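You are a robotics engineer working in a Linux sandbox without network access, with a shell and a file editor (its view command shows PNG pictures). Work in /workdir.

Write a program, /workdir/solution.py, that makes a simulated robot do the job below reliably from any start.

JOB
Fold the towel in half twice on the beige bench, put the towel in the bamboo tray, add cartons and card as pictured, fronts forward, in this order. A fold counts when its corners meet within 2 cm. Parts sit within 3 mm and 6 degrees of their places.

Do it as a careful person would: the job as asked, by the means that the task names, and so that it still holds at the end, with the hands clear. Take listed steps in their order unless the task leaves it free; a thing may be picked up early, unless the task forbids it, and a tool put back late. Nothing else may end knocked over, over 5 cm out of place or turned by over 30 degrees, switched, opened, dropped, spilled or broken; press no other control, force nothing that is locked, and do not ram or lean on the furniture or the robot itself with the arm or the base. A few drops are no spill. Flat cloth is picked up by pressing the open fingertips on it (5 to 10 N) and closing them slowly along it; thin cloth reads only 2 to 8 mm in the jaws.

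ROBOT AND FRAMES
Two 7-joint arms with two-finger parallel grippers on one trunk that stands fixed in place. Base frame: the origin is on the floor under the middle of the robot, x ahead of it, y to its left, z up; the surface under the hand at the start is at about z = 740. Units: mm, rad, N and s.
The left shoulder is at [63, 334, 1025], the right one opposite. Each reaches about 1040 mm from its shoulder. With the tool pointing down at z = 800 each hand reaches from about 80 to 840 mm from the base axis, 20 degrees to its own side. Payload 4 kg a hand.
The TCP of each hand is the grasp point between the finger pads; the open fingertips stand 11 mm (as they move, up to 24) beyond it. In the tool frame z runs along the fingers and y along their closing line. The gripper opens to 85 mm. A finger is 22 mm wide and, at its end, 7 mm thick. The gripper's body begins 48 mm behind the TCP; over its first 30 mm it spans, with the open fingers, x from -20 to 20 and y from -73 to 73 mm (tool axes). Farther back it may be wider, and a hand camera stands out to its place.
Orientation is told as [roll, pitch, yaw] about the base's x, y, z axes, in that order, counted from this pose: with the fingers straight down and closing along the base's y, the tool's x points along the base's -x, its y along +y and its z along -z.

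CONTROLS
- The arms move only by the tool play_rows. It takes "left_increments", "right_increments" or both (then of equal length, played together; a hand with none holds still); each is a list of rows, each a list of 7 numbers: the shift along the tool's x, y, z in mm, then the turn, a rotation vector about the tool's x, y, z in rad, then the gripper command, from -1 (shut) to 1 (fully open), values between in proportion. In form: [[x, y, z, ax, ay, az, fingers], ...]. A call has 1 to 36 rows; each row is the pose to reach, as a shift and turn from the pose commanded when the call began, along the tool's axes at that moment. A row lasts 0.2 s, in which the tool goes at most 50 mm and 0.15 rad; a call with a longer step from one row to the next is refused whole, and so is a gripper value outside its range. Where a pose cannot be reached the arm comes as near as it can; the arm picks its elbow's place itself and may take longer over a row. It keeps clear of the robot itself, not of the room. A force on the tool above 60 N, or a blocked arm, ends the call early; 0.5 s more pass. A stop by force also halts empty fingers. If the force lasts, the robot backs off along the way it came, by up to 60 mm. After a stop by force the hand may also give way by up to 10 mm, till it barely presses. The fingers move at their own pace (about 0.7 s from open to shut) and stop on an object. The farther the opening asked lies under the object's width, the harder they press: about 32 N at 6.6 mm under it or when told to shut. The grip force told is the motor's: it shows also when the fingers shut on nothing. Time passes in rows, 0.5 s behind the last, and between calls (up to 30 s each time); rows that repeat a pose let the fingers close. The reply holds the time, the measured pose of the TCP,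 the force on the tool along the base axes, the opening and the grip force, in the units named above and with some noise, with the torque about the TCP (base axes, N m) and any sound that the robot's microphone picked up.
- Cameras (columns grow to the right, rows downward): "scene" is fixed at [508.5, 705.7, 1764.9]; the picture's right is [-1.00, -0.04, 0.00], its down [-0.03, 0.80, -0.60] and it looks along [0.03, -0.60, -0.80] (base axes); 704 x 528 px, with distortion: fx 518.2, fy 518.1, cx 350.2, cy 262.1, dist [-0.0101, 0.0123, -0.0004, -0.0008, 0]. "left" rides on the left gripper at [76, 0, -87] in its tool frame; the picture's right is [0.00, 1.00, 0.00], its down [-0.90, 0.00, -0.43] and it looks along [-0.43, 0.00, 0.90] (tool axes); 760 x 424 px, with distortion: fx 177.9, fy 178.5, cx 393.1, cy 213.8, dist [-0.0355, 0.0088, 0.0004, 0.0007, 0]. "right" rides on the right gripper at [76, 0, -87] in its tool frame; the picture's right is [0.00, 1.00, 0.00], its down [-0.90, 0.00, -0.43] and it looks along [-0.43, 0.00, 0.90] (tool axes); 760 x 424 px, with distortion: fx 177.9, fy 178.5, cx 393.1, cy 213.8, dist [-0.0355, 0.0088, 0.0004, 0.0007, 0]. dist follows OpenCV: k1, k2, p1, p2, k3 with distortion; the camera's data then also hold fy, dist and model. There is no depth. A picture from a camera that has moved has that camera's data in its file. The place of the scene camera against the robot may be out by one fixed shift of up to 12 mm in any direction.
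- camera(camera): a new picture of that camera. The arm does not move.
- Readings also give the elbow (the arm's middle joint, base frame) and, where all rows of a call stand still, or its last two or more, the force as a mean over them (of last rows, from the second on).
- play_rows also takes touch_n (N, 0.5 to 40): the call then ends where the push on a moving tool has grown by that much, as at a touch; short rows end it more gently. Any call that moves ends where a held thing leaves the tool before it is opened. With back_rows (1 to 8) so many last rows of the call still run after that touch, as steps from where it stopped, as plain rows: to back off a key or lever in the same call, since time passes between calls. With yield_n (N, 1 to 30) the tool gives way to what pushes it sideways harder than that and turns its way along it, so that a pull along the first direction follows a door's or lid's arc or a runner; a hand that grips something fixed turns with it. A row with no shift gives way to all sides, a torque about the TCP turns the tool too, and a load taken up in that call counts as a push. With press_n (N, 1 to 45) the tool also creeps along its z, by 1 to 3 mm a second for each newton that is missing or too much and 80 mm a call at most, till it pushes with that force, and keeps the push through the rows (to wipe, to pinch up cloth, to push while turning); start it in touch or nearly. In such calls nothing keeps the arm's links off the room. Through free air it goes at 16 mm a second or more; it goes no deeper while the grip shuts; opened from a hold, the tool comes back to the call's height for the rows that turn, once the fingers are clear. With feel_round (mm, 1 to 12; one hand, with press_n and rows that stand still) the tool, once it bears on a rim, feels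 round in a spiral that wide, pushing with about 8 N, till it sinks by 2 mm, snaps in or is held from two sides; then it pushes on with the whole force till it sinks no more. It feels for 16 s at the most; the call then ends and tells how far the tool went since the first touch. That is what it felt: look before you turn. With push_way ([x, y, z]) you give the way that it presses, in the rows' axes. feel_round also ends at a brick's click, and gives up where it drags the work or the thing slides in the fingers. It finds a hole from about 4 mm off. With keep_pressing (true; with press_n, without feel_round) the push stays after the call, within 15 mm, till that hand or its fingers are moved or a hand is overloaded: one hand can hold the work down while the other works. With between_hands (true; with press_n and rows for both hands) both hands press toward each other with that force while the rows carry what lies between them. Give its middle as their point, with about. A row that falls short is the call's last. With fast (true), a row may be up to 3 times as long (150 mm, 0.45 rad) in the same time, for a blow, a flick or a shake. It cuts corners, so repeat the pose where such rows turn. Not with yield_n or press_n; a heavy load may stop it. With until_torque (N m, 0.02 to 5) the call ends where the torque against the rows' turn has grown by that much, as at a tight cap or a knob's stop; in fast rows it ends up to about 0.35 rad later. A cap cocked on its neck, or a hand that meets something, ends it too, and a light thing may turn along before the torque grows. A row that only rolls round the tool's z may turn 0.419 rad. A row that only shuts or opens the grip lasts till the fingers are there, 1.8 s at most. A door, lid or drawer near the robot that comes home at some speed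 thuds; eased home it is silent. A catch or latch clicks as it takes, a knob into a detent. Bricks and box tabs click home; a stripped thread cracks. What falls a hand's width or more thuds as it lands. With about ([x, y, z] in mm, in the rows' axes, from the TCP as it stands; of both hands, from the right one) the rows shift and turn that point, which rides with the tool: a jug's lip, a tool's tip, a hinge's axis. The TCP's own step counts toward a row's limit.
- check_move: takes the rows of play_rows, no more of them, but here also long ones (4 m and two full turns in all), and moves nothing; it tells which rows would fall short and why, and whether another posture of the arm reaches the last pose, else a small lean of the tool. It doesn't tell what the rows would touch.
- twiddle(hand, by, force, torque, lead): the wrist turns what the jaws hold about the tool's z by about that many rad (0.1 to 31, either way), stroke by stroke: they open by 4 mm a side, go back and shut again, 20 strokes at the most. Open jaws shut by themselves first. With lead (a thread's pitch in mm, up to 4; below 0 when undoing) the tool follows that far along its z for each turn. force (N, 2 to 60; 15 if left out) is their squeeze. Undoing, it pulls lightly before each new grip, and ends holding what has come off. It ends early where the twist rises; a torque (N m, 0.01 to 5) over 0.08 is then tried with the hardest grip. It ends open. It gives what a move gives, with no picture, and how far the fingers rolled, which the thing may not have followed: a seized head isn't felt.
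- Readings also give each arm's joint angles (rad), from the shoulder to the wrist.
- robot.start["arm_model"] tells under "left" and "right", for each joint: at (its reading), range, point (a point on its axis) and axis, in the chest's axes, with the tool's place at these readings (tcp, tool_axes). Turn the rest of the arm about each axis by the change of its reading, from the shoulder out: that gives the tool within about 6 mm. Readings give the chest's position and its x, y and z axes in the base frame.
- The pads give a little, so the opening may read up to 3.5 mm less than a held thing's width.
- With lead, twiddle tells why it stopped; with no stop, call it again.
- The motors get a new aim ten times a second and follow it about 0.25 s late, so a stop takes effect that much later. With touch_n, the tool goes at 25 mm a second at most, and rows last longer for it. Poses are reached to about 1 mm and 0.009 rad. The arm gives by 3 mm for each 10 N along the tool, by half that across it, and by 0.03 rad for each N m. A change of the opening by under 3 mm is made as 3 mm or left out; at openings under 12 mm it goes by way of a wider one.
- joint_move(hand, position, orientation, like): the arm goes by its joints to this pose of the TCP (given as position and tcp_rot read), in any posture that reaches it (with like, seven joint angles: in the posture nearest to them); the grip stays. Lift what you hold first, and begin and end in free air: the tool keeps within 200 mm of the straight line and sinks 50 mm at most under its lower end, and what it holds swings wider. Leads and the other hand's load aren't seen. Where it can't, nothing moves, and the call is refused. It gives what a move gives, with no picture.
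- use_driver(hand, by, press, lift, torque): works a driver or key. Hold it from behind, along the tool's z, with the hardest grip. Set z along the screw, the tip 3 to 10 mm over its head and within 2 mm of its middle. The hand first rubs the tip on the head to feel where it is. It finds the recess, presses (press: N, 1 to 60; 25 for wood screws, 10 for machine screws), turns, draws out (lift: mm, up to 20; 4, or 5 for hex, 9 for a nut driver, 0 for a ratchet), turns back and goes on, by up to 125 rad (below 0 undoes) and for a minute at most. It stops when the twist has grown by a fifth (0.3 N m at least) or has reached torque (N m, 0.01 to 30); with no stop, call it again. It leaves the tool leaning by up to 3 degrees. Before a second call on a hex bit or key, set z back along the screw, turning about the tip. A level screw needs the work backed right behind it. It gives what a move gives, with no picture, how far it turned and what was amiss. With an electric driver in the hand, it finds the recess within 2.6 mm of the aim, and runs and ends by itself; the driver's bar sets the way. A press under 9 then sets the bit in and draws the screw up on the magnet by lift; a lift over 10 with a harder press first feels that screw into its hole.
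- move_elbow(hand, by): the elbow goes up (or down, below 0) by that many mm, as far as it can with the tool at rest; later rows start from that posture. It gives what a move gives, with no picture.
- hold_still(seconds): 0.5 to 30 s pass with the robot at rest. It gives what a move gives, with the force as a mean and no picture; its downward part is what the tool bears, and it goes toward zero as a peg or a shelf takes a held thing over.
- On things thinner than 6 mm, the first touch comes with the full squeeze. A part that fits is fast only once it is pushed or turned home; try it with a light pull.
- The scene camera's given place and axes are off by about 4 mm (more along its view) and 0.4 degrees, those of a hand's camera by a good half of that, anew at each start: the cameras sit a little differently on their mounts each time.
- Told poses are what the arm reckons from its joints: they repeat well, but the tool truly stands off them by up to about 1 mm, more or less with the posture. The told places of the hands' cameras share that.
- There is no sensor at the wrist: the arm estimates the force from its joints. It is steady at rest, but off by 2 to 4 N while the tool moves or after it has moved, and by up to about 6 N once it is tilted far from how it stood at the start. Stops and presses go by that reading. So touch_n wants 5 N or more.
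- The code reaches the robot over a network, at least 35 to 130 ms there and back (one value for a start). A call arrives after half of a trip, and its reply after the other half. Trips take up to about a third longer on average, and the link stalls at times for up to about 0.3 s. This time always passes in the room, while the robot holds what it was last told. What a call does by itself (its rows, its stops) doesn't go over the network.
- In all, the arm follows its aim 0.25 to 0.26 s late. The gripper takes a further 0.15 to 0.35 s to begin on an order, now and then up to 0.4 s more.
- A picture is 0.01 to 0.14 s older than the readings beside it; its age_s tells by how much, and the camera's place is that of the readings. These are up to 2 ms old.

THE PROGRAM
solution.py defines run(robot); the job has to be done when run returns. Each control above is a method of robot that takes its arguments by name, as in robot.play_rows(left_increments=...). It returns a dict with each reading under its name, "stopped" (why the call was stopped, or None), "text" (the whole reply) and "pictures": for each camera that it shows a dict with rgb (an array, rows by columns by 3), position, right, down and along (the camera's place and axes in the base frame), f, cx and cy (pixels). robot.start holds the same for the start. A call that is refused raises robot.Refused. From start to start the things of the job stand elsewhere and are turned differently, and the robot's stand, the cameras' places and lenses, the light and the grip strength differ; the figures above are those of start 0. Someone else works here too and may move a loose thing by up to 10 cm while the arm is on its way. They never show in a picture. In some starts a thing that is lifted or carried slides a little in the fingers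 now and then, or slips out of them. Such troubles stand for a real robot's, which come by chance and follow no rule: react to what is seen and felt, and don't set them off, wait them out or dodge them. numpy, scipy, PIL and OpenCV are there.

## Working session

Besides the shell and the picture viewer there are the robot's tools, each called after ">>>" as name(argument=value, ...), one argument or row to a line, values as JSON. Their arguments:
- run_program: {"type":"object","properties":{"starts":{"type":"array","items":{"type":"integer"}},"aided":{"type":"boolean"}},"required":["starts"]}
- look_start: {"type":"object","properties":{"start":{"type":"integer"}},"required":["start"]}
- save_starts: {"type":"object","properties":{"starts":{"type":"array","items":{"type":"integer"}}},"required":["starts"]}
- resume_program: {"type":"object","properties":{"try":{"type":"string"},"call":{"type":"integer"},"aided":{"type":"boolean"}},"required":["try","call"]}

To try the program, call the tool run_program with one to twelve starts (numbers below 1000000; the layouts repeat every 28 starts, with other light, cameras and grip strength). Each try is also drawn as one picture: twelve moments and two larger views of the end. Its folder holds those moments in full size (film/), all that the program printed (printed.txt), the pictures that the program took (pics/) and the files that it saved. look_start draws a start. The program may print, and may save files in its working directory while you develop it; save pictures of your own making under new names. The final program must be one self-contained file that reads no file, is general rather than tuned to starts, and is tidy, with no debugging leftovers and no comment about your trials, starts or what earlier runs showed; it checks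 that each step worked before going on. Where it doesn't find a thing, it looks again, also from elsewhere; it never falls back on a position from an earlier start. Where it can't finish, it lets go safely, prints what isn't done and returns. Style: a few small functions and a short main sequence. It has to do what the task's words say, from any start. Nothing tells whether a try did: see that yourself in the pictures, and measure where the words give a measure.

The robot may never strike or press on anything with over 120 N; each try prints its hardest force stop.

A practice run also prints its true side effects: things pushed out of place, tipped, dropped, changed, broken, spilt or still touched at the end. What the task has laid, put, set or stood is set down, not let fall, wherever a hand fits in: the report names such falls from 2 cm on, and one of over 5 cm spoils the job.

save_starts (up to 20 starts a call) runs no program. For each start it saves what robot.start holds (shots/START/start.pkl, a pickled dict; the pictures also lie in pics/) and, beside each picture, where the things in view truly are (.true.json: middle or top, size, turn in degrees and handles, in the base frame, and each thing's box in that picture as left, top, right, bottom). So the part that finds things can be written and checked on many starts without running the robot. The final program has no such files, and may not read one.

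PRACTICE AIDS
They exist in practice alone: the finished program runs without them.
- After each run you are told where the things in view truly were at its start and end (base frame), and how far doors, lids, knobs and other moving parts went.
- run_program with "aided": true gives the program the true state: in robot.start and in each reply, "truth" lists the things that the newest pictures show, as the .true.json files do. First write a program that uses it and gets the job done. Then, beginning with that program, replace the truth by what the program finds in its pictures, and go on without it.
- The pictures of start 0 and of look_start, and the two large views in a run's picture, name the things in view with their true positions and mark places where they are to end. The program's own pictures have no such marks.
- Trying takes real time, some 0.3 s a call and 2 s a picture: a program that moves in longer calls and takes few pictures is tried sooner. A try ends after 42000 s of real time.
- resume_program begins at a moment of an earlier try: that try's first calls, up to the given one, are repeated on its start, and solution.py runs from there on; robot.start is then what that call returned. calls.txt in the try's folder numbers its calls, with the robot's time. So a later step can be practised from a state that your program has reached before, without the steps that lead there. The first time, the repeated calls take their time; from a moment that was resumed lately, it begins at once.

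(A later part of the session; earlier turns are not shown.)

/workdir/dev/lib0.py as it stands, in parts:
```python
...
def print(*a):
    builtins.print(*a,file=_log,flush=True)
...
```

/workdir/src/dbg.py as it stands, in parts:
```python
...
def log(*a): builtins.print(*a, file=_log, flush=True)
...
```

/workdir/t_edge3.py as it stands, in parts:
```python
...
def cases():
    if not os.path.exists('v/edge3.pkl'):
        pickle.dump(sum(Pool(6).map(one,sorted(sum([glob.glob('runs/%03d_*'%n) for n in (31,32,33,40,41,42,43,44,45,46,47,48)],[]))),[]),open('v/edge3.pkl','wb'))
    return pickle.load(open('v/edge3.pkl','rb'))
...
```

```bash
cd /workdir; cat src/d_*.py
```

```text
# ---------------------------------------------------------------- finding the towel
# The towel's origin is its middle on the bench, x the way that runs most nearly ahead.

Cloth = namedtuple('Cloth', 'place size whole view')
FAR_LEFT_EDGES = [('teal', np.array([[-100, 0, 10], [-8, 0, 10], [0, -8, 10], [0, -90, 10]]), False)]
TOWEL_LOOKOUTS = [(520, 200), (450, 420), (650, 300), (650, 50), (450, 0), (520, 200)]
# By the number of folds: the height of its outline, from how high it is looked at, and the outline's size.
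LAYERED = [(5, 260, (320, 320)), (8, 170, (165, 327)), (15, 150, (166, 166))]


def largest(mask):
    """The mask's largest patch, filled in."""
    contours = cv2.findContours(mask.astype(np.uint8), cv2.RETR_EXTERNAL, cv2.CHAIN_APPROX_NONE)[0]
    return cv2.drawContours(np.zeros(mask.shape, np.uint8), sorted(contours, key=cv2.contourArea)[-1:], -1, 1, cv2.FILLED)


def grown(mask, pixels):
    return cv2.dilate(mask, cv2.getStructuringElement(cv2.MORPH_ELLIPSE, (2 * pixels + 1,) * 2))


def towel_in(view, height):
    """The tightest rectangle round the towel in the view, or None."""
    points = grid(place_of(Z * (BENCH + height)), np.arange(150, 1100, 1.5), np.arange(-550, 750, 1.5))
    rgb = view.flat(view.without().rgb, points)
    near = largest(grown((view.flat(view.colour('teal'), points) > 0.5).astype(np.uint8), 9))
    red, _, blue = cv2.split(rgb / np.nanmedian(rgb[grown(near, 6) > near], axis=0))
    mask = cv2.morphologyEx(near * (blue - red > 0.19), cv2.MORPH_OPEN, np.ones((3, 3)))
    mask = largest(cv2.morphologyEx(mask, cv2.MORPH_CLOSE, np.ones((13, 13))))
    if mask.sum() < 2000:
        return None
    middle, _, angle = cv2.minAreaRect(points[mask > 0][:, :2].astype(np.float32))
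    place = place_of(at(middle, BENCH), nearest_turn(angle, 0, 90))
    size = np.ptp(carried(np.linalg.inv(place), points[mask > 0]), axis=0)[:2] + 1
    return Cloth(place, size, not np.isnan(red[grown(mask, 3) > 0]).any(), view)


def find_towel(arms, point, folds):
    """The towel, seen whole from right above by the left hand, with the outline that so many good folds give it."""
    height, above, size = LAYERED[folds]
    for elsewhere in TOWEL_LOOKOUTS:
        pose = touching('left', place_of(at(point, BENCH)), (0, 0.55 * above, above), 90, (-22, 0), 85)
        arms.travel('left', within_reach('left', pose, 715))
        cloth = towel_in(arms.view('left'), height)
        if cloth is not None and cloth.whole and np.abs(cloth.size - size).max() < (20 if folds else 50):
            return cloth
        point, above = elsewhere if cloth is None else cloth.place[:2, 3], min(above + 30, 300)
    raise Trouble('the towel was not found lying %s' % ('flat', 'in half', 'in quarters')[folds])


def far_left_corner(view, guess):
    corner, share = fit([view.without()], FAR_LEFT_EDGES, guess, (15, 15, 0.1, 0, 0, 3), (24, 12, 6, 4, 3))
    return corner if share > 0.5 else guess


def top_step(cloth):
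    """How far the folded towel's top layer ends short of its outline, by the shadow along that layer's edge."""
    points = grid(cloth.place @ place_of(at(cloth.size / 2, 18)), np.arange(-35, -9), -np.arange(34))
    profile = np.log(cloth.view.flat(cloth.view.rgb, points)[..., 1:].sum(axis=2)).mean(axis=0)
    rise = profile[4:] - profile[:-4]
    edges = (rise[1:-1] > 0.07) & (rise[1:-1] >= np.maximum(rise[:-2], rise[2:]))
    return max(np.flatnonzero(edges) + 3, default=0)


def lies_in(view, place, height, size):
    """Whether the view shows the towel inside a rectangle at that height over the place, and none of it just outside."""
    xs, ys = (np.arange(-side / 2 - 8, side / 2 + 8) for side in size)
    teal = view.flat(view.colour('teal'), grid(place @ place_of(Z * height), xs, ys)) > 0.5
    rim = (np.abs(xs[:, None]) > size[0] / 2) | (np.abs(ys) > size[1] / 2)
    return teal[~rim].mean() > 0.2 and teal[rim].mean() < 0.03


# ---------------------------------------------------------------- folding the towel and laying it in the tray

def touching(hand, place, point, yaw, lean, opening, edge=0.0):
    """The pose with the fingertips, or their `edge` along tool x, at a point of the place; all in that place's axes."""
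    axes = turned(Y * lean[1]) @ turned(X * lean[0]) @ turned(Z * yaw) @ FINGERS_DOWN
    return tool_pose(hand, place @ place_of(point - axes @ [edge, 0, 23.5 - opening ** 2 / 580], axes=axes), opening)


def pressing(arms, hands, force, rows=[(0, None)] * 5):
    """Presses the fingertips down while the hands go through rows of (shift, opening)."""
    down = np.mean([-axes_of(arms.pose(hand))[2] for hand in hands], axis=0)
    arms.both({hand: [changed(arms.pose(hand), shift, opening=opening) for shift, opening in rows] for hand in hands},
              press_n=force, push_way=down.tolist(), step=10)


def press_on(arms, poses, force):
    arms.both({hand: [pose] for hand, pose in poses.items()})
    for _ in range(3):
        pressing(arms, poses, force)
        if all(arms.reading[hand + '_ft_force'][2] > 0.7 * force for hand in poses):
            return


def sweep(start, end, still):
    """Rows from one opening to another, in which the finger that `still` points to stays where it is."""
    openings = np.linspace(start, end, int(abs(end - start) / (4.5 if np.any(still) else 8)) + 1)
    return [(still * (start - before) / 2, opening) for before, opening in zip(openings, [*openings[1:], end])]


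def spread(arms, hands, opening, still=0 * Y):
    """Lets pinched cloth go, smoothing it with the opening fingertips, and lifts the hands off."""
    pressing(arms, hands, 4)
    pressing(arms, hands, 4, sweep(17, opening, still))
    arms.both({hand: [changed(arms.pose(hand), z=CLEAR)] for hand in hands}, step=30)


def pinch(arms, poses, force, thickness, still=0 * Y):
    """Presses the open fingertips on the cloth and closes them along it; tells whether they lift at least that thickness."""
    press_on(arms, poses, force)
    wide = max(pose[6] for pose in poses.values())
    rows = sweep(wide, 14, still)[:-1]
    pressing(arms, poses, force, rows + [(still * (wide - 14) / 2, 0), (still * (wide - thickness - 3) / 2, 0)])
    for _ in range(3):
        if max(map(arms.width, poses)) > 26:
            pressing(arms, poses, force / 2)
    held = {hand: arms.pose(hand) for hand in poses}
    lost = arms.play({hand: [changed(pose, by=Z * 22)] for hand, pose in held.items()}, step=11)
    if not lost and min(map(arms.width, poses)) >= thickness:
        return True
    arms.both({hand: [changed(pose, by=Z * 4)] for hand, pose in held.items()}, step=11)
    spread(arms, poses, wide + 8, still)
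    return False


def slide_towel(arms, towel, goal):
    """Draws the flat towel to the goal under the left hand's fingertips."""
    way = at(goal, BENCH) - towel[:3, 3]
    yaw = nearest_turn(np.degrees(np.arctan2(way[1], way[0])), 30, 180)
    start = pose_of(towel[:3, 3] + way * 120 / np.linalg.norm(way) + Z * 27, yaw, 60)
    arms.travel('left', changed(start, by=Z * 60))
    press_on(arms, {'left': start}, 6)
    pressing(arms, ['left'], 6, [(way, None)])
    arms.move('left', changed(arms.pose('left'), z=CLEAR))


def on_middle_line(place, *steps):
    """Both hands' paths near their own side edges of the towel, leaning outward."""
    def pose(hand, ahead, height, opening, forward=0.0, twist=0.0):
        spot = place @ place_of([ahead, 132 * SIDE[hand], height], twist)
        return touching(hand, spot, np.zeros(3), 90 * SIDE[hand], (-22 * SIDE[hand], -forward), opening, -11)

    return {hand: [pose(hand, *step) for step in steps] for hand in SIDE}


def stretch_to_lift(towel):
    return max(stretch(hand, path) for hand, path in on_middle_line(towel, (0, 9, 32), (0, 184, 0)).items())


def strip_place(tray):
    """Where the towel is to lie after its first fold: beside the tray, in reach of both hands."""
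    x = np.clip(tray[0, 3] - 60, 415, 560)
    return place_of([x, max(tray[1, 3] + 170, 16, 554 - np.sqrt(705 ** 2 - (x - 33) ** 2)) + 157, BENCH])


def fold_once(arms, cloth, tray):
    """Lifts the towel by its middle line with both hands and lays it down doubled; tells whether it did.

    The twisted pinch leaves the upper layer 8 mm to the left, which the second fold takes back."""
    towel = cloth.place
    if stretch_to_lift(towel) > 720:
        goals = [place_of(tray[:3, 3] + [x, y, 0], yaw_of(towel)) for x in (40, 20, 0) for y in (350, 330, 310)]
        slide_towel(arms, towel, min(goals, key=lambda goal: max(stretch_to_lift(goal), 706))[:3, 3])
        return False
    arms.both(on_middle_line(towel, (0, 150, 85)))
    sights = [towel_in(arms.view(hand), 5) for hand in SIDE]
    if any(sight is None or np.linalg.norm((sight.place - towel)[:3, 3]) > 18 for sight in sights):
        return False
    seen = place_of(np.mean([sight.place[:3, 3] for sight in sights], axis=0),
                    np.mean([nearest_turn(yaw_of(sight.place), yaw_of(towel), 90) for sight in sights]))
    if not pinch(arms, {hand: on_middle_line(seen, (1.7 + 2.4 * SIDE[hand], 9, 32, 0, -22))[hand][0] for hand in SIDE}, 7, 1):
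        return False
    strip = strip_place(tray)
    lift, swing = on_middle_line(seen, (0, 184, 0)), on_middle_line(strip, (260, 174, 0, 28))
    arms.both({hand: lift[hand] + swing[hand] for hand in SIDE}, step=35)
    arms.both(on_middle_line(strip, (210, 151, 0, 28), (160, 141, 0, 28), (125, 127, 0, 22), (90, 105, 0, 17), (-40, 16, 0, 10)), step=17)
    arms.both(on_middle_line(strip, (-40, 17, 30, 10), (-44, 38, 30)), step=14)
    arms.both({hand: [changed(arms.pose(hand), z=CLEAR)] for hand in SIDE})
    return True


def fold_again(arms, cloth, _):
    """With the left hand, turns the strip's right end over onto its left end; tells whether it did."""
    def on_strip(along, height, lean, opening=0):
        return touching('left', corner, np.array([-83, along, height]), 180, (lean, 0), opening)

    def arc(turns):
        return [on_strip(first + (end - first) * (1 - np.cos(turn)) / 2, 8 + 20 * turn / np.pi + 124 * np.sin(turn),
                         8 - 33 * min(1, turn / 2.2)) for turn in turns * np.pi / 30]

    start, first, end = 9 - cloth.size[1], 26 - cloth.size[1], -42
    corner = place_of(far_left_corner(cloth.view, cloth.place @ place_of(at(cloth.size / 2, 0)))[:3, 3], yaw_of(cloth.place))
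    arms.travel('left', on_strip(start, 110, 8, 40))
    if not lies_in(arms.view('left'), cloth.place, 10, cloth.size + 24):
        return False
    if not pinch(arms, {'left': on_strip(start, 15, 8, 40)}, 18, 2, corner[:3, 1]):
        return False
    arms.move('left', *arc(np.arange(3, 16)), step=15)
    corner = far_left_corner(arms.view('left'), corner)
    arms.move('left', *arc(np.arange(16, 31)), step=15)
    arms.move('left', *[on_strip(end + along, height, -25, 30) for along, height in ((8, 36), (8, 36), (55, 53), (55, 148))], step=15)
    return True


def fold_towel(arms, tray):
    """Folds the towel twice on the bench; returns it as last seen."""
    point, folds = tray[:2, 3] + [70, 370], 0
    for _ in range(9):
        cloth = find_towel(arms, point, folds)
        if folds == 2:
            return cloth
        point = cloth.place[:2, 3]
        if (fold_once, fold_again)[folds](arms, cloth, tray):
            point, folds = point + [0, 65] if folds else strip_place(tray)[:2, 3] + [38, 0], folds + 1
        arms.park('right')
    raise Trouble('the towel was not pinched up')


def tug_top(arms, cloth):
    """Pinches the folded towel's top layer near its open end and draws it a little that way."""
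    def near_end(height):
        return touching('left', cloth.place, np.array([10, cloth.size[1] / 2 - 40, height]), 180, (0, 0), 24)

    way = cloth.place[:3, 1]
    arms.travel('left', near_end(100))
    press_on(arms, {'left': near_end(30)}, 8)
    pressing(arms, ['left'], 8, sweep(24, 14, way)[:-1] + [(way * 5, 0), (way * 9.5, 0)])
    arms.play({'left': [changed(arms.pose('left'), by=way * along + Z * up) for along, up in ((0, 8), (15, 8), (15, 2))]}, step=6)
    spread(arms, ['left'], 32, -way)


def even_up(arms, cloth):
    """Makes the top layer's corner meet the others, where it has come down short; returns the towel as last seen."""
    for _ in range(3):
        if top_step(cloth) > 14:
            tug_top(arms, cloth)
            cloth = find_towel(arms, cloth.place[:2, 3] + [0, 20], 2)
    return cloth


def trail_in(arms, cloth, tray):
    """With the right hand, takes the folded towel near its last crease and trails it into the tray."""
    def near_crease(place, along, height, opening=0):
        return touching('right', place, np.array([0, along + 47 - cloth.size[1] / 2, height]), -180, (0, -lean), opening)

    for lean in range(0, 30, 3):
        if stretch('right', [near_crease(cloth.place, 0, height) for height in (20, 100)]) < 722:
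            break
    arms.move('left', pose_of([cloth.place[0, 3] - 35, max(cloth.place[1, 3] + 160, 420), 960], 90, 85, (-40, 0)))
    arms.travel('right', near_crease(cloth.place, 0, 100, 62))
    if not lies_in(arms.view('right'), cloth.place, 18, cloth.size + 24):
        return
    if not pinch(arms, {'right': near_crease(cloth.place, 0, 28, 62)}, 18, 13, cloth.place[:3, 1]):
        return
    arms.move('right', near_crease(cloth.place, 23, 45), near_crease(tray, 205, 72), step=15)
    seen = tray_in(arms.view('right').without(), tray)
    tray = tray if seen is None else seen
    arms.move('right', *[near_crease(tray, *step) for step in ((125, 72), (85, 30), (16, 21))], step=15)
    spread(arms, ['right'], 70, tray[:3, 1])


def stow_towel(arms, cloth, tray):
    """Puts the folded towel in the tray; returns the tray's place."""
    for _ in range(4):
        trail_in(arms, cloth, tray)
        tray, view = find_tray(arms, tray)
        if lies_in(view, tray, 27, (204, 204)):
            arms.park('left')
            return tray
        arms.park('right')
        cloth = find_towel(arms, cloth.place[:2, 3], 2)
    raise Trouble('the towel does not lie in the tray')
```

```bash
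cd /workdir; cat src/e_*.py src/f_*.py
```

```text
# ---------------------------------------------------------------- the cartons and the card

SLIDE = 42.0    # kept free under a carried item, in case it slides down in the fingers
NUDGES = [(0, 0), (0, 2), (0, -2), (1, 0), (-1, 0), (-5, 0), (0, 0), (0, 3.5), (0, -3.5), (1, 2), (-1, -2), (1, -2), (-1, 2)]
LOOKOUTS = [(480, -330, 1040), (500, -30, 1020), (600, -400, 980), (400, -420, 980), (600, -220, 980)]


def lookout(arms, point, yaw=-90.0, back=0.0):
    """The right hand's view with the tool at the point, or that far behind it as seen from the camera."""
    pose = tool_pose('right', place_of(point + back * heading(yaw), axes=axes_of(pose_of(point, yaw, 85))), 85)
    arms.travel('right', within_reach('right', pose, 715))
    return arms.view('right')


def find_tray(arms, guess=None):
    """The tray's place, and the view from right above it."""
    lookouts = [np.array(spot, float) for spot in LOOKOUTS]
    for _ in range(8):
        view = lookout(arms, lookouts[0] if guess is None else carried(guess, [20, -60, 230]))
        tray = tray_in(view.without(), guess)
        if tray is not None and guess is not None and np.linalg.norm(tray[:3, 3] - guess[:3, 3]) < 40:
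            return tray, view
        lookouts, guess = lookouts[1:] + lookouts[:1], tray
    raise Trouble('the tray was not found')


def examine(arms, item, place):
    """Looks closely at a standing item; returns it and its place, turned so that its front is its -y, or None."""
    turns = (0, 90, 180, 270) if item is WASH else (0, 180)
    facing = nearest_turn(yaw_of(place) + 90, -90, 180) if item is CARD else -90
    scores = np.zeros(len(turns))
    for yaw in (facing, facing - 180, facing):
        view = lookout(arms, at(place[:3, 3], 940 if item is WASH else CLEAR), yaw, -75 if item is CARD else 50)
        overlap, seen = next(iter(sightings(view, item, item.upright())), (0, None))
        if overlap < 0.5:
            return None
        seen, share = standing([view], item, seen)
        if share < 0.55:
            return None
        seen = place_of(seen[:3, 3], nearest_turn(yaw_of(seen), yaw_of(place), turns[1]))
        scores = scores * (np.linalg.norm(seen[:3, 3] - place[:3, 3]) < 8) + front_scores(view, item, seen, turns)
        place = seen
        if np.diff(np.sort(scores))[-1] > 0.07:
            return item, place @ place_of([0, 0, 0], turns[np.argmax(scores)])
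    return None


def survey(arms, item, place):
    """Looks at a fallen carton from two sides; returns it, as it has to be gripped, and its place, or None."""
    views = [lookout(arms, at(carried(place, Z * item.size[2] / 2), 940), yaw, -20) for yaw in (-160, -20)]
    fits = [(*fit(views, way.shape(), guess, (10, 10, 10, 8, 8, 8), (12, 8, 5, 3, 2)), way) for way in (item, item.sideways())
            for view in views for _, guess in sightings(view, way, way.fallen())[:1]]
    place, share, way = max(fits, key=lambda each: each[1], default=(None, 0, None))
    if share < 0.55 or (tilt_of(place) < 5 and place[2, 3] < BENCH + 5):
        return None
    ends = [place, place @ place_of(Z * way.size[2], axes=turned(X * 180))]
    return max((levelled(way, end) for end in ends),
               key=lambda end: sum(top_score(view, *end) for view in views) + 9 * (tilt_of(end[1]) < 55))


def find_item(arms, item, tray, view, handled):
    """The item, as it has to be gripped, and its place, from what the view and, if need be, further views suggest."""
    for spot in LOOKOUTS + LOOKOUTS[:1]:
        for fallen in [False] if item is CARD else [handled, not handled]:
            for guess in likely_places(view, item, tray, fallen)[:2]:
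                found = (survey if fallen else examine)(arms, item, guess)
                if found is not None:
                    return found
        view = lookout(arms, np.array(spot, float))
    raise Trouble('the %s was not found' % item.name)


def neighbours(view, item, tray):
    """The corners of the other items."""
    seated = [carried(tray @ other.seat, other.corners()) for other in ITEMS[:ITEMS.index(item)]]
    return seated + [carried(place, other.corners()) for other in ITEMS[ITEMS.index(item) + 1:]
                     for place in likely_places(view, other, tray)[:1]]


def holding(place, grasp, opening, rise=0.0):
    """The right hand's pose with an item at the place, raised by so much; `grasp` is the item's place in the tool."""
    return changed(tool_pose('right', place @ np.linalg.inv(grasp), opening), by=Z * rise)


def choose_grasp(item, places):
    """From above by front and back, leaning only as much as the arm's reach asks."""
    def grasp(lean):
        point = [(item.size[0] / 2 - 14) * np.sin(np.radians(tilt)), 0, item.size[2] - max(item.hold - abs(lean - best), 10)]
        return np.linalg.inv(place_of(point, axes=turned(Y * lean) @ FINGERS_DOWN))

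    def cost(lean):
        return max(stretch('right', [holding(place, grasp(lean), 0, 45) for place in places]), 720) + abs(lean - best) / 20

    tilt = tilt_of(places[0])
    best = min(0.85 * tilt, 78)
    return grasp(min(np.arange(best - 15, min(best + 16, 90)), key=cost))


def pick(arms, item, place, grasp):
    """Grips the item gently; returns its place in the tool."""
    depth, stands = item.size[1], tilt_of(place) == 0
    opening = min(depth + (20 if stands else 28), 85)
    arms.travel('right', holding(place, grasp, 85, item.hold + 30))
    if stands:
        seen, share = fit([arms.view('right')], item.shape(item.rest[1]), place, (0.5 if item is CARD else 3, 3, 0.3, 0, 0, 2))
        if share < 0.4 or np.linalg.norm(seen[:3, 3] - place[:3, 3]) > 5:
            raise Trouble('the %s is no longer where it was' % item.name)
        place = seen
    arms.move('right', holding(place, grasp, opening, item.hold + 30))
    if arms.feel('right', holding(place, grasp, opening)) and stands:
        raise Trouble('the fingers met something at the %s' % item.name)
    arms.grip('right', max(depth - 4, 0))
    if not is_held(arms, item):
        raise Trouble('the %s is not between the fingers' % item.name)
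    held = np.linalg.inv(tool_place(arms.pose('right'))) @ place
    return place_of([held[0, 3], 0, held[2, 3]], axes=grasp[:3, :3])


def is_held(arms, item):
    depth = item.size[1]
    return arms.opening['right'] < depth and abs(arms.width('right') - depth) < min(depth / 2, 2.5)


def held_place(arms, grasp):
    return tool_place(arms.pose('right')) @ grasp


def seen_in_hand(arms, view, item, grasp):
    """The item's place in the tool, as it may have slid; the camera sees the card edge on, and cannot tell."""
    if not is_held(arms, item):
        raise Trouble('the %s has slipped out' % item.name)
    if item is CARD:
        return grasp
    seen, share = max((fit([view], item.shape(), place_of(-Z * slide) @ held_place(arms, grasp), (4, 0.7, 4, 0.2, 1.5, 0.3))
                       for slide in range(-8, 25, 4)), key=lambda each: each[1])
    if share < 0.4:
        raise Trouble('the %s is not seen in the fingers' % item.name)
    return np.linalg.inv(tool_place(arms.pose('right'))) @ seen


def way_round(start, goal, obstacles):
    """The corner of the shortest way with one corner that keeps off the (point, radius) obstacles, or None."""
    def free(a, b):
        line = np.linspace(a, b, 30)
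        return all(np.linalg.norm(line - point, axis=1).min() >= min(radius, np.linalg.norm(start - point) - 1)
                   for point, radius in obstacles)

    corners = [np.array([x, y]) for x in np.arange(max(start[0], goal[0]), min(start[0], goal[0]) - 250, -20)
               for y in np.linspace(start[1], goal[1], 9)]
    corners.sort(key=lambda corner: np.linalg.norm(corner - start) + np.linalg.norm(corner - goal))
    return next((corner for corner in corners if free(start, corner) and free(corner, goal)), None)


def lift(arms, item, grasp, goal, others):
    """Lifts the held item over the tray's rim, or over the other items where no way leads round them.

    Returns the poses that take it on to above the goal."""
    def radius(corners, point):
        return np.linalg.norm((corners - point)[:, :2], axis=1).max()

    now, own = arms.pose('right'), carried(held_place(arms, grasp), item.corners())
    for level in sorted([BENCH + 30] + [other[:, 2].max() for other in others]):
        corner = way_round(now[:2], holding(goal, grasp, 0)[:2],
                           [(other.mean(axis=0)[:2], radius(other, other.mean(axis=0)) + radius(own, now[:3]) + 12)
                            for other in others if other[:, 2].max() > level])
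        if corner is not None:
            break
    lifted = changed(now, by=Z * (level + SLIDE - own[:, 2].min()))
    over = holding(goal, grasp, now[6], level + SLIDE - carried(goal, item.corners())[:, 2].min())
    arms.move('right', lifted, step=15)
    return np.array([*corner, *(lifted + over)[2:] / 2]), over


def carry(arms, item, grasp, goal, others):
    """Lifts the held item, makes sure that it has stayed in place in the fingers, and takes it to above the goal."""
    way = lift(arms, item, grasp, goal, others)
    if np.linalg.norm((seen_in_hand(arms, arms.view('right'), item, grasp) - grasp)[:3, 3]) > 12:
        raise Trouble('the %s has slid in the fingers' % item.name)
    arms.move('right', *way, step=25)


def aim(arms, item, grasp, tray, seat):
    """Holds the item just over a seat of the tray, by what the camera sees of both; returns grasp and tray as seen."""
    for look in range(4):
        view = arms.view('right')
        held = seen_in_hand(arms, view, item, grasp)
        tray = tray_in(view.without(carried(held_place(arms, held), item.corners())), tray)
        if tray is None:
            raise Trouble('the tray is no longer where it was')
        if look and np.linalg.norm((held_place(arms, held) - tray @ seat)[:2, 3]) < 0.6:
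            break
        arms.move('right', holding(tray @ seat, held, arms.opening['right'], 45), step=15)
    return held, tray


def insert(arms, item, grasp, tray):
    """Lowers the held item till it stands on the floor of its seat; returns the tray's place.

    It is in once its foot has sunk well under the rim, or under the highest point at which it was stopped."""
    rim = BENCH + TRAY_FLOOR + item.sunk
    for nudge in NUDGES:
        seat = place_of([*nudge, 0]) @ item.seat
        held, tray = aim(arms, item, grasp, tray, seat)
        above = arms.pose('right')
        arms.feel('right', holding(tray @ seat, held, above[6], -8))
        foot = held_place(arms, seen_in_hand(arms, arms.view('right'), item, grasp))[2, 3]
        if foot < rim - 6:
            return tray
        rim = max(rim, foot)
        arms.move('right', above, step=15)
    raise Trouble('the %s does not go into its seat' % item.name)


def stand_up(arms, item, grasp, place, spot, others):
    """Takes a fallen carton to a free spot, tips it upright and sets it down."""
    def tipped(tilt):
        return spot @ place_of([item.size[2] * 0.7 * np.sin(np.radians(tilt)), 0, 0], axes=turned(-Y * tilt))

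    carry(arms, item, grasp, tipped(tilt_of(place)), others)
    opening = arms.opening['right']
    arms.move('right', *[holding(tipped(tilt), grasp, opening, 30 + tilt / 2) for tilt in np.linspace(tilt_of(place), 0, 7)], step=20)
    held = seen_in_hand(arms, arms.view('right'), item, grasp)
    arms.feel('right', holding(spot, held, opening, -8))


def put_back(arms, item, grasp, place, others):
    if np.linalg.norm((held_place(arms, grasp) - place)[:2, 3]) > 10:
        arms.move('right', *lift(arms, item, grasp, place, others), step=25)
    arms.feel('right', holding(place, grasp, arms.opening['right'], -4))


def let_go(arms, item):
    arms.grip('right', min(item.size[1] + 20, 85))
    arms.move('right', changed(arms.pose('right'), by=Z * (item.hold + 35)), step=20)


def is_seated(view, item, tray):
    seat, middle = tray @ item.seat, Z * item.size[2] / 2
    seen, share = fit([view], item.shape(item.sunk), seat, (4, 1.5, 2, 3, 0, 4))
    return share > 0.5 and np.linalg.norm(carried(seen, middle) - carried(seat, middle)) < 5


def add_item(arms, item, tray):
    """Stands one item in its seat; returns the tray's place."""
    why, handled = 'the %s does not stay in its seat' % item.name, False
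    for _ in range(10):
        tray, view = find_tray(arms, tray)
        if handled and is_seated(view, item, tray):
            return tray
        others = neighbours(view, item, tray)
        found, place = find_item(arms, item, tray, view, handled)
        fallen, handled = tilt_of(place) > 0, True
        grasp = choose_grasp(found, [place] if fallen else [place, tray @ item.seat])
        try:
            grasp = pick(arms, found, place, grasp)
            if fallen:
                stand_up(arms, found, grasp, place, place_of([540, tray[1, 3] + 210, BENCH], 200), others)
            else:
                carry(arms, item, grasp, tray @ item.seat, others)
                tray = insert(arms, item, grasp, tray)
        except Trouble as trouble:
            why = trouble
            if is_held(arms, found):
                put_back(arms, found, grasp, place, others)
        let_go(arms, found)
        if fallen:
            arms.park('right')
    raise Trouble(why)


# ---------------------------------------------------------------- the job

def clear_hands(arms):
    """Opens the fingers where they are, then lifts the hands and parks them."""
    for hand in SIDE:
        arms.play({hand: [changed(arms.pose(hand), opening=max(arms.opening[hand], min(arms.width(hand) + 25, 85)))]})
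        arms.park(hand)


def run(robot):
    arms = Arms(robot)
    to_do = ['fold the towel twice', 'put the towel in the tray'] + ['add the ' + item.name for item in ITEMS]
    try:
        clear_hands(arms)
        tray = find_tray(arms)[0]
        cloth = even_up(arms, fold_towel(arms, tray))
        to_do.pop(0)
        tray = stow_towel(arms, cloth, tray)
        to_do.pop(0)
        for item in ITEMS:
            tray = add_item(arms, item, tray)
            to_do.pop(0)
    except Trouble as trouble:
        print('Not done: %s (%s).' % ('; '.join(to_do), trouble))
    clear_hands(arms)
```

```bash
cd /workdir; cat src/dbg.py dev/full.py dev/tw2.py dev/k4.py g.sh k.sh r.sh t_edge4.py
```

```text
# ---- development overlay
import traceback, os, pickle, time, builtins
np.set_printoptions(precision=1, suppress=True, linewidth=220)
_log = open('log.txt', 'w'); _shots = []
def log(*a): builtins.print(*a, file=_log, flush=True)
def variant(n):
    for k in range(n):
        try:
            os.close(os.open('/tmp/variant_%d' % k, os.O_CREAT | os.O_EXCL)); return k
        except FileExistsError: pass
    return 0
def thing(T, name, key='centre'):
    T = T['truth'] if isinstance(T, dict) and 'truth' in T else T
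    T = T.get('things', []) if isinstance(T, dict) else (T or [])
    return next((t for t in T if t['name'] == name and key in t), None)
_play, _TAG, TRUTH = Arms.play, [''], {}
def note_truth(r):
    T = r.get('truth'); T = T.get('things', []) if isinstance(T, dict) else (T or [])
    for t in T: TRUTH[t['name'] + ('' if 'centre' in t else ' top')] = t
def _dplay(self, paths, step=45.0, **o):
    r = _play(self, paths, step, **o); L = self.reading; note_truth(L)
    extra = [l[:200] for l in L['text'].split('\n') if not l.startswith(('left_', 'right_', 'chest', 'clock')) and 'joints allow' not in l]
    log('  [%.0f]' % L['clock'], ' | '.join('%s %s e=%s F=%s w=%s ff=%s q7=%.1f q3=%.1f' % (h[0], np.round(self.pose(h)[:6]).astype(int).tolist(), np.round((self.pose(h) - paths[h][-1])[:6], 1).tolist(), L[h + '_ft_force'], L[h + '_gripper_width'], L[h + '_finger_force'], L[h + '_joint angles'][6], L[h + '_joint angles'][2]) for h in paths).replace(', ', ','), list(o), r or '', 'NOTE %s' % extra if extra else '')
    return r
def _dpicture(self, camera, tag=None):
    import sys
    r = self.robot.camera(camera=camera); note_truth(r); pic = r['pictures'][camera]
    tag = tag or sys._getframe(1).f_code.co_name + ':' + sys._getframe(2).f_code.co_name
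    log('  pic', len(_shots), camera, tag)
    _shots.append(dict(tag=tag, cam=camera, pic=pic, truth=r.get('truth'), pose={h: self.pose(h) for h in SIDE}, width={h: self.width(h) for h in SIDE}))
    return pic
Arms.play, Arms.picture = _dplay, _dpicture
def save():
    out = []
    for s in _shots:
        s = dict(s); s['pic'] = dict(s['pic']); s['pic']['rgb'] = cv2.imencode('.png', s['pic']['rgb'])[1]; out.append(s)
    pickle.dump(out, open('shots.pkl', 'wb'))
def note(*a): log('#', *a)
def traced(*names):
    def fmt(v):
        if isinstance(v, np.ndarray) and v.shape == (4, 4): return '<%.1f,%.1f,%.1f|%.1f>' % (*v[:3, 3], yaw_of(v))
        if isinstance(v, Item): return v.colour
        if isinstance(v, Cloth): return fmt(v.place) + str(np.round(v.size).tolist()).replace(', ', ',')
        if isinstance(v, (tuple, list)): return '(' + ','.join(fmt(k) for k in v[:6]) + ')'
        if isinstance(v, np.ndarray) and v.shape == (8, 3): return str(np.round(v.mean(axis=0)).tolist())
        if isinstance(v, (View, Arms)): return ''
        if isinstance(v, (float, np.floating)): return '%.2f' % v
        if isinstance(v, np.ndarray): return str(np.round(v, 2).tolist()).replace(', ', ',')[:200]
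        return str(v)[:200]
    for n in names:
        def wrap(f, n=n):
            def g(*a, **k):
                try: r = f(*a, **k)
                except Trouble as t: log('!', n, str(t)[:150]); raise
                log('>', n, *[fmt(x) for x in a if isinstance(x, (Item, str))], '=', fmt(r)); return r
            return g
        if n in globals(): globals()[n] = wrap(globals()[n])
P = dict(m=2, dx=2, back=50, lean=0)
def corners_now(tag, ref=None):
    T = TRUTH.get('towel')
    if not T or 'own_corners' not in T: log('GAP', tag, 'unknown'); return None
    O = np.array(T['own_corners'], float)
    if tag == 'fold1':
        log('GAP1 top-bottom right', (O[2] - O[1]).astype(int).tolist(), 'left', (O[3] - O[0]).astype(int).tolist(), 'at', O[0].astype(int).tolist(), 'top', T['top_z'])
    else:
        log('GAP', tag, '%.0f' % max(np.linalg.norm(p[:2] - q[:2]) for p in O for q in O), 'rel', (O - [*O[0, :2], 740]).astype(int).tolist(), 'top', T['top_z'])
    return O

NAMES = {'blue': 'large wash carton', 'pink': 'small cream carton', 'yellow': 'price card'}
def true_rel(item):
    t, T = TRUTH.get(NAMES[item.colour]), TRUTH.get('bamboo tray')
    if not t or not T: return 'unknown'
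    tray = place_of(np.array(T['centre'], float), T['yaw'] + 90) @ place_of([-21, 0, -15])
    return '%s yaw %s tilt %s' % (np.round(carried(np.linalg.inv(tray), t['centre']) - item.seat[:3, 3] - Z * item.size[2] / 2).astype(int).tolist(), t['yaw'], t.get('tilt'))
def after(name, f):
    g = globals()[name]
    def h(*a, **k):
        r = g(*a, **k); f(r, *a, **k); return r
    globals()[name] = h
def _fits():
    import sys
    g, last = fit, []
    def h(views, shape, place, *a, **k):
        r = g(views, shape, place, *a, **k); last.append((r[1], np.linalg.norm((r[0] - place)[:3, 3]))); return r
    globals()['fit'] = h
    for n in ('camera_mount', 'tray_in', 'standing', 'far_left_corner', 'pick', 'seen_in_hand', 'is_seated', 'survey'):
        def wrap(f, n=n):
            def w(*a, **k):
                i = len(last); who = sys._getframe(1).f_code.co_name
                try: return f(*a, **k)
                finally:
                    if last[i:]: log('FIT', n + (':' + who if n in ('tray_in', 'seen_in_hand') else '') + ''.join(':' + x.colour for x in a if isinstance(x, Item)), '%.2f %.1f' % max(last[i:]))
            return w
        globals()[n] = wrap(globals()[n])
_fits()
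def standard():
    traced('survey', 'neighbours', 'stand_up', 'put_back', 'pinch', 'find_towel', 'far_left_corner', 'lies_in', 'slide_towel', 'find_tray', 'examine', 'pick', 'aim', 'insert', 'is_seated', 'way_round', 'carry', 'add_item', 'fold_towel', 'stow_towel', 'find_item')
    after('find_towel', lambda r, a, p, folds: folds and corners_now('fold%d' % folds))
    after('top_step', lambda r, c: log('GAP step', r))
    after('front_scores', lambda r, v, item, *k: log('FIT front:' + item.colour, '%.2f 0' % np.diff(np.sort(r))[-1]))
    def _lies(r, view, place, height, size):
        out = []
        for less in (0, 8):
            sz = np.array(size) - less
            xs, ys = (np.arange(-side / 2 - 8, side / 2 + 8) for side in sz)
            teal = view.flat(view.colour('teal'), grid(place @ place_of(Z * height), xs, ys)) > 0.5
            rim = (np.abs(xs[:, None]) > sz[0] / 2) | (np.abs(ys) > sz[1] / 2)
            out += [teal[~rim].mean(), teal[rim].mean()]
        log('FIT lies%d' % height, '%.2f %.1f' % (out[0], out[1] * 100)); log('FIT lies%d-8' % height, '%.2f %.1f' % (out[2], out[3] * 100))
        if height == 27: corners_now('tray')
    after('lies_in', _lies)
    after('aim', lambda r, a, item, *k: log('AIM', item.colour, true_rel(item)))
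    after('is_seated', lambda r, v, item, t: log('SEAT', item.colour, r, true_rel(item)))
    after('survey', lambda r, a, item, p: log('SURV', item.colour, r and (r[0].size.tolist(), np.round(carried(r[1], Z * item.size[2] / 2)).tolist(), round(tilt_of(r[1]))), 'true', *[TRUTH.get(NAMES[item.colour], {}).get(k) for k in ('centre', 'tilt')]))
    after('examine', lambda r, a, item, p: log('  true', TRUTH.get(NAMES[item.colour], {}).get('centre'), TRUTH.get(NAMES[item.colour], {}).get('yaw')))
def guarded(f, robot):
    log('variant', variant(12))
    try: f(robot)
    except Exception: log('! CRASH', traceback.format_exc()); print('CRASH')
    finally: save()
standard()
_run = run
def run(robot): guarded(_run, robot)
def peek(a, tag):
    a.picture('left', 'peek'); O = np.array(TRUTH['towel']['own_corners'], float); p = a.pose('left')
    log('PEEK', tag, 'tcp', np.round(p[:3] - [*O[0, :2], 740]).astype(int).tolist(), (O[1:3] - [*O[0, :2], 740]).astype(int).tolist(), a.width('left'))
def fold_once(arms, cloth, tray):
    towel = fit([cloth.view.without()], FLAT, cloth.place, (10, 10, 0.1, 0, 0, 3))[0]
    if stretch_to_lift(towel) > 720:
        goals = [place_of(tray[:3, 3] + [x, y, 0], yaw_of(towel)) for x in (40, 20, 0) for y in (350, 330, 310)]
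        slide_towel(arms, towel, min(goals, key=lambda goal: max(stretch_to_lift(goal), 706))[:3, 3])
        return False
    arms.both(on_middle_line(towel, (0, 150, 85)))
    seen, share = fit([arms.view(hand).without() for hand in SIDE], FLAT, towel, (10, 10, 0.1, 0, 0, 3))
    if share < 0.45 or np.linalg.norm(seen[:3, 3] - towel[:3, 3]) > 12:
        return False
    if not pinch(arms, {hand: on_middle_line(seen, (P['x0'] + P['m'] * SIDE[hand], 9, 32, 0, P['tw']))[hand][0] for hand in SIDE}, 7, 1):
        return False
    strip = strip_place(tray)
    lift, swing = on_middle_line(seen, (0, 184, 0)), on_middle_line(strip, (260, 174, 0, 28))
    arms.both({hand: lift[hand] + swing[hand] for hand in SIDE}, step=35)
    arms.both(on_middle_line(strip, (210, 151, 0, 28), (160, 141, 0, 28), (125, 127, 0, 22), (90, 105, 0, 17), (-40, 16, 0, 10)), step=17)
    arms.both(on_middle_line(strip, (-40, 17, 30, 10), (-44, 38, 30)), step=14)
    arms.both({hand: [changed(arms.pose(hand), z=CLEAR)] for hand in SIDE})
    return True
def fold_again(arms, cloth, _):
    def on_strip(along, height, lean, opening=0):
        return touching('left', corner, np.array([P['off'], along, height]), 180, (lean, 0), opening)
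    def arc(turns):
        return [on_strip(first + (end - first) * (1 - np.cos(turn)) / 2, 8 + (P['h'] - 8) * turn / np.pi + P['R'] * np.sin(turn),
                         P['lean'] + (P['last'] - P['lean']) * min(1, turn / 2.2)) for turn in turns * np.pi / 30]
    start, end = P['a'] - P['W'] / 2 - cloth.size[1], P['end']; first = start + P['W'] / 2 - 3
    corner = place_of(far_left_corner(cloth.view, cloth.place @ place_of(at(cloth.size / 2, 0)))[:3, 3], yaw_of(cloth.place))
    arms.travel('left', on_strip(start, 110, P['lean'], P['W']))
    if not pinch(arms, {'left': on_strip(start, 15, P['lean'], P['W'])}, P['F'], 2, corner[:3, 1]):
        return False
    if P['peek']: peek(arms, 'lift')
    arms.move('left', *arc(np.arange(3, 16)), step=15)
    corner = far_left_corner(arms.view('left'), corner)
    if P['peek']: peek(arms, 'mid')
    arms.move('left', *arc(np.arange(16, 31)), step=15)
    if P['peek']: peek(arms, 'down')
    arms.move('left', *[on_strip(end + along, height, P['last'], 30) for along, height in P['out']], step=15)
    return True
def trun(robot, variants, extra=None):
    V = variant(12); log('variant', V); a = Arms(robot)
    P.update(x0=1, m=2, tw=-22, a=29, W=40, F=18, lean=8, last=-25, end=-42, off=-83, h=28, R=124, peek=0, out=((8, 36), (8, 36), (55, 53), (55, 148)))
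    P.update(variants[V % len(variants)]); log('# par', V % len(variants))
    try:
        clear_hands(a)
        tray = find_tray(a)[0]
        cloth = even_up(a, fold_towel(a, tray))
        if extra: extra(a, cloth, tray, V)
        else: stow_towel(a, cloth, tray)
    except Trouble as t: print('NOT DONE', t); log('! NOT DONE', t)
    except Exception: log('! CRASH', traceback.format_exc())
    finally: save()
standard()
def run(robot): trun(robot, [dict(end=-47)])
#!/bin/bash
./logs.sh 'GAP|^!|Error|# par|# foot|AIM|SEAT|left the tool|> (pinch|lies_in) = False' $1 | sed -E "s/^  \[([0-9]*)\].*left the tool.*/SLIP@@\1/; s/top-bottom //; s/ at \[[^]]*\]//; s/, /,/g; s/rel \[\[0,0,[0-9]*\],//; s/\]\] top [0-9.]*/]/; s/ top [0-9.]*//; s/# foot ([0-9]*).*/f\1/; s/GAP ?//; s/\.0\b//g; s/ yaw -90//; s/ tilt 0//; s/AIM (.)[a-z]* /\1/; s/SEAT [a-z]* True /OK/; s/(right|left) \[/[/g; s/@@/_/; s/== runs\/[0-9]*_start([0-9]*).*/@\1/" | cut -c1-140 | tr '\n' ' ' | tr '@' '\n'; echo
#!/bin/bash
./logs.sh 'GAP|PEEK|WORM|^!|pinch = False' $1 | sed -E "s/top-bottom //; s/ at \[[^]]*\]//; s/, /,/g; s/rel \[\[0,0,[0-9]*\],//; s/\]\] top [0-9.]*/]/; s/ top [0-9.]*//; s/GAP ?//; s/\.0\b//g; s/(right|left) \[/[/g; s/PEEK (lift|mid) tcp \[[^]]*\]/\1/; s/PEEK //; s/== runs\/[0-9]*_start([0-9]*).*/@\1/" | cut -c1-140 | tr '\n' ' ' | tr '@' '\n'; echo
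#!/bin/bash
./logs.sh '^(DROP|SURV|!|# (survey|ends|standing|in hand)|> (stand_up|put_back|add_item)|SEAT)' $1 | sed -E 's/np.float64//g; s/[()]//g; s/\.0\b//g; s/, /,/g; s/^# //; s/standing [a-z]* /st/; s/in hand /h/; s/ +/ /g; s/== runs\/[0-9]*_start([0-9]*).*/@\1/; s/SEAT (.)[a-z]* False.*tilt/S\1/; s/ = (None|<.*)//' | cut -c1-110 | uniq | tr '\n' ';' | tr '@' '\n' | cut -c1-${2:-1100}; echo
import t_edge,t_edge3,numpy as np
def meas(im,th,k=4,r0=20,r1=42):
    P=im[r0:r1,2:58]; teal=(P[...,1]-P[...,0]).mean(0); outer=np.argmax(teal>teal[-1]/2)
    p=np.log(P[...,1:].sum(2)).mean(0); rise=p[k:]-p[:-k]
    e=(rise[1:-1]>th)&(rise[1:-1]>=np.maximum(rise[:-2],rise[2:]))
    return max(np.flatnonzero(e)+1+k//2-outer,default=0)
for name,C in (('tray',t_edge3.cases()),('bench',t_edge.cases())):
    C.sort(key=lambda c:c[2][1,1]-c[2][:,1].max())
    T=np.array([c[2][:,1].max()-c[2][1,1] for c in C]); G=np.array([max(np.linalg.norm(p[:2]-q[:2]) for p in c[2] for q in c[2]) for c in C])
    print(name,np.percentile([c[2][1,:2] for c in C],[0,5,50,95,100],axis=0).T)
    for th,k in ((.03,4),(.045,4),(.06,4)):
        M=np.array([meas(c[3],th,k) for c in C]); print(th,' '.join('%d/%d/%d'%(G[i],T[i],M[i]) for i in range(22))); print('   ',np.percentile((M-T)[T>10],[0,5,25,50,75,95,100]),[(int(G[i]),int(T[i]),int(M[i])) for i in range(22,len(C)) if M[i]>16])
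```

```bash
cd /workdir; cat t_edge.py t_edge3.py; cat > t_edge5.py <<'E'
import t_edge,t_edge3,numpy as np
def meas(im,th,k=4,r0=20,r1=42,n=34):
    P=im[r0:r1,2:58]; teal=(P[...,1]-P[...,0]).mean(0); outer=np.argmax(teal>teal[-1]/2)
    p=np.log(P[...,1:].sum(2)).mean(0)[max(outer-2,0):][:n]; rise=p[k:]-p[:-k]
    e=(rise[1:-1]>th)&(rise[1:-1]>=np.maximum(rise[:-2],rise[2:]))
    return max(np.flatnonzero(e)+1+k//2,default=0)
for name,C in (('tray',t_edge3.cases()),('bench',t_edge.cases())):
    C.sort(key=lambda c:c[2][1,1]-c[2][:,1].max())
    T=np.array([c[2][:,1].max()-c[2][1,1] for c in C]); G=np.array([max(np.linalg.norm(p[:2]-q[:2]) for p in c[2] for q in c[2]) for c in C])
    print(name,len(C),np.percentile([c[2][1,:2] for c in C],[0,5,50,95,100],axis=0).T)
    for th,k in ((.06,4),(.07,4)):
        M=np.array([meas(c[3],th,k) for c in C]); print(th,' '.join('%d/%d/%d'%(G[i],T[i],M[i]) for i in range(26))); print('   ',np.percentile((M-T)[T>10],[0,5,25,50,75,95,100]),[(int(G[i]),int(T[i]),int(M[i])) for i in range(26,len(C)) if M[i]>16], [(int(G[i]),int(T[i]),int(M[i])) for i in range(26,len(C)) if G[i]>18])
E
python3 t_edge5.py
```

```text
from dv import *
import glob,pickle,os
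def cases():
    if os.path.exists('v/edge.pkl'): return pickle.load(open('v/edge.pkl','rb'))
    C=[]
    for n in (28,29,31,32,33,40,41,42,43,44):
      for d in sorted(glob.glob('runs/%03d_*'%n)):
        s=d.split('start')[1]; S=load(n,s); views(S); L=open(d+'/log.txt').read().split('\n')
        for i,l in enumerate(L):
            if l.startswith('> find_towel') and 'GAP fold2' in L[i+1]:
                x=S[int(L[i-1].split()[1])]; c=towel_in(x['v'],15); O=carried(np.linalg.inv(c.place),np.array(th(x['truth'],'towel')['own_corners'],float))
                im=x['v'].flat(x['v'].rgb,grid(c.place@place_of([*(c.size/2),18]),np.arange(8,-120,-1.0),np.arange(12,-50,-1.0)))
                C.append((n,s,O-[*(c.size/2),0],im,carried(np.linalg.inv(c.place),x['v'].eye)))
    pickle.dump(C,open('v/edge.pkl','wb')); return C
if __name__=='__main__':
    C=cases(); print(len(C),np.mean([c[4] for c in C],0)); C.sort(key=lambda c:c[2][1,1]-c[2][:,1].max()); ims=[]
    for n,s,O,im,_ in C[:16]+C[16:80:4]+C[80::6][:16]:
        g=np.nan_to_num(im[...,::-1]); g=(g*170/np.median(g[20:,40:,1])).clip(0,255).astype('u1').copy()
        cv2.putText(g,'%d'%(O[:,1].max()-O[1,1]),(36,122),0,.4,(0,0,255),1); ims.append(g)
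    ims+=[ims[0]*0]*(-len(ims)%16)
    cv2.imwrite('v/a.png',cv2.resize(np.vstack([np.hstack(ims[k:k+16]) for k in range(0,len(ims),16)]),None,fx=1.4,fy=1.4,interpolation=cv2.INTER_CUBIC))
from dv import *
import glob,pickle,os
from multiprocessing import Pool
def one(d):
    n=int(d.split('/')[1][:3]); s=d.split('start')[1]; S=load(n,s); L=open(d+'/log.txt').read().split('\n'); C=[]
    k=None
    for l in L:
        if l.startswith('  pic'): k=int(l.split()[1])
        if l.startswith('> lies_in = True') and S[k]['tag']=='view:lookout':
            views(S[:k+1]); x=S[k]; c=Cloth(tray_in(x['v'].without(),place_of([*(x['pose']['right'][:2]-[20,-60]),740])),np.array([150.,170.]),1,None); O=carried(np.linalg.inv(c.place),np.array(th(x['truth'],'towel')['own_corners'],float))
            im=x['v'].flat(x['v'].rgb,grid(c.place@place_of([*(c.size/2),24]),np.arange(8,-120,-1.0),np.arange(12,-50,-1.0)))
            C.append((n,s,O-[*(c.size/2),0],im,c.size,yaw_of(c.place))); break
    return C
def cases():
    if not os.path.exists('v/edge3.pkl'):
        pickle.dump(sum(Pool(6).map(one,sorted(sum([glob.glob('runs/%03d_*'%n) for n in (31,32,33,40,41,42,43,44,45,46,47,48)],[]))),[]),open('v/edge3.pkl','wb'))
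    return pickle.load(open('v/edge3.pkl','rb'))
def meas(im,r0=18,r1=44,th=0.07,k=4):
    p=np.log(im[r0:r1,:,1:].sum(2)).mean(0)[12:46]
    rise=p[k:]-p[:-k]
    c=np.nonzero((rise[1:-1]>th)&(rise[1:-1]>=np.maximum(rise[:-2],rise[2:])))[0]
    return c[-1]+1+k/2 if len(c) else 0
if __name__=='__main__':
    C=cases(); C.sort(key=lambda c:c[2][1,1]-c[2][:,1].max()); print(len(C),np.percentile([c[4] for c in C],[0,50,100],axis=0)); ims=[]
    T=np.array([c[2][:,1].max()-c[2][1,1] for c in C]); G=np.array([max(np.linalg.norm(p[:2]-q[:2]) for p in c[2] for q in c[2]) for c in C])
    for th_ in (.04,.07):
        M=np.array([meas(c[3],th=th_) for c in C]); print(' '.join('%d/%d/%d'%(G[i],T[i],M[i]) for i in range(40))); print(np.percentile(M-T,[0,5,25,50,75,95,100]),[(int(G[i]),int(T[i]),M[i]) for i in range(40,len(C)) if G[i]>18 or M[i]>16])
    for n,s,O,im,*_ in C[:16]+C[16::7][:16]:
        g=np.nan_to_num(im[...,::-1]); g=(g*170/np.median(g[20:,40:,1])).clip(0,255).astype('u1').copy()
        cv2.putText(g,'%d'%(O[:,1].max()-O[1,1]),(36,122),0,.4,(0,0,255),1); ims.append(g)
    ims+=[ims[0]*0]*(-len(ims)%16)
    cv2.imwrite('v/a.png',cv2.resize(np.vstack([np.hstack(ims[k:k+16]) for k in range(0,len(ims),16)]),None,fx=1.4,fy=1.4,interpolation=cv2.INTER_CUBIC))
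tray 110 [[-18.91  -9.9   -2.05   3.87   5.16]
 [-34.24 -24.25 -17.96  -6.95   0.5 ]]
0.06 30/29/28 29/29/28 25/23/21 23/23/20 27/21/23 21/21/18 22/21/20 21/21/21 19/18/18 19/18/19 19/17/18 22/17/18 19/17/17 16/16/14 16/16/16 16/15/16 17/15/16 18/15/16 16/15/15 16/15/15 16/15/14 15/15/15 15/15/15 15/14/15 15/14/15 15/14/14
    [-4.01 -2.   -0.51  0.    0.02  1.01  2.  ] [] [(19, 14, 16), (18, 11, 11), (25, 0, 0)]
0.07 30/29/28 29/29/28 25/23/21 23/23/20 27/21/23 21/21/18 22/21/20 21/21/21 19/18/18 19/18/19 19/17/18 22/17/18 19/17/17 16/16/14 16/16/16 16/15/16 17/15/16 18/15/16 16/15/15 16/15/15 16/15/14 15/15/15 15/15/15 15/14/15 15/14/15 15/14/14
    [-4.01 -2.   -0.51  0.    0.02  1.01  2.  ] [] [(19, 14, 16), (18, 11, 11), (25, 0, 0)]
bench 157 [[-20.63 -14.1   -7.5   -3.48  -2.5 ]
 [-26.67 -20.18 -11.84  -4.13  -2.4 ]]
0.06 30/26/23 27/25/26 24/24/24 25/22/23 24/21/22 24/21/23 22/20/19 21/19/14 21/19/19 20/19/19 19/19/19 21/19/18 19/19/18 19/18/17 20/18/18 18/18/16 18/17/16 18/17/17 18/17/16 19/17/17 19/17/16 27/17/13 17/17/17 17/16/15 17/16/15 17/16/16
    [-5.47 -4.1  -1.84 -1.   -0.08  0.91  1.51] [] [(18, 15, 15), (23, 15, 11), (18, 14, 14), (20, 13, 13), (25, 10, 6), (18, 9, 7), (23, 9, 3), (18, 8, 4), (18, 8, 3), (18, 7, 5), (21, 5, 3), (21, 5, 4), (18, 3, 4), (22, 3, 3), (22, 2, 0), (21, 2, 0), (29, 2, 0), (18, 2, 4), (23, 1, 0)]
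0.07 30/26/23 27/25/26 24/24/24 25/22/23 24/21/22 24/21/23 22/20/19 21/19/14 21/19/19 20/19/19 19/19/19 21/19/18 19/19/18 19/18/17 20/18/18 18/18/16 18/17/16 18/17/17 18/17/16 19/17/17 19/17/16 27/17/13 17/17/17 17/16/15 17/16/15 17/16/16
    [-5.47 -4.1  -1.84 -1.   -0.08  0.91  1.51] [] [(18, 15, 15), (23, 15, 11), (18, 14, 14), (20, 13, 13), (25, 10, 6), (18, 9, 7), (23, 9, 3), (18, 8, 4), (18, 8, 3), (18, 7, 5), (21, 5, 3), (21, 5, 4), (18, 3, 4), (22, 3, 0), (22, 2, 0), (21, 2, 0), (29, 2, 0), (18, 2, 4), (23, 1, 0)]
```

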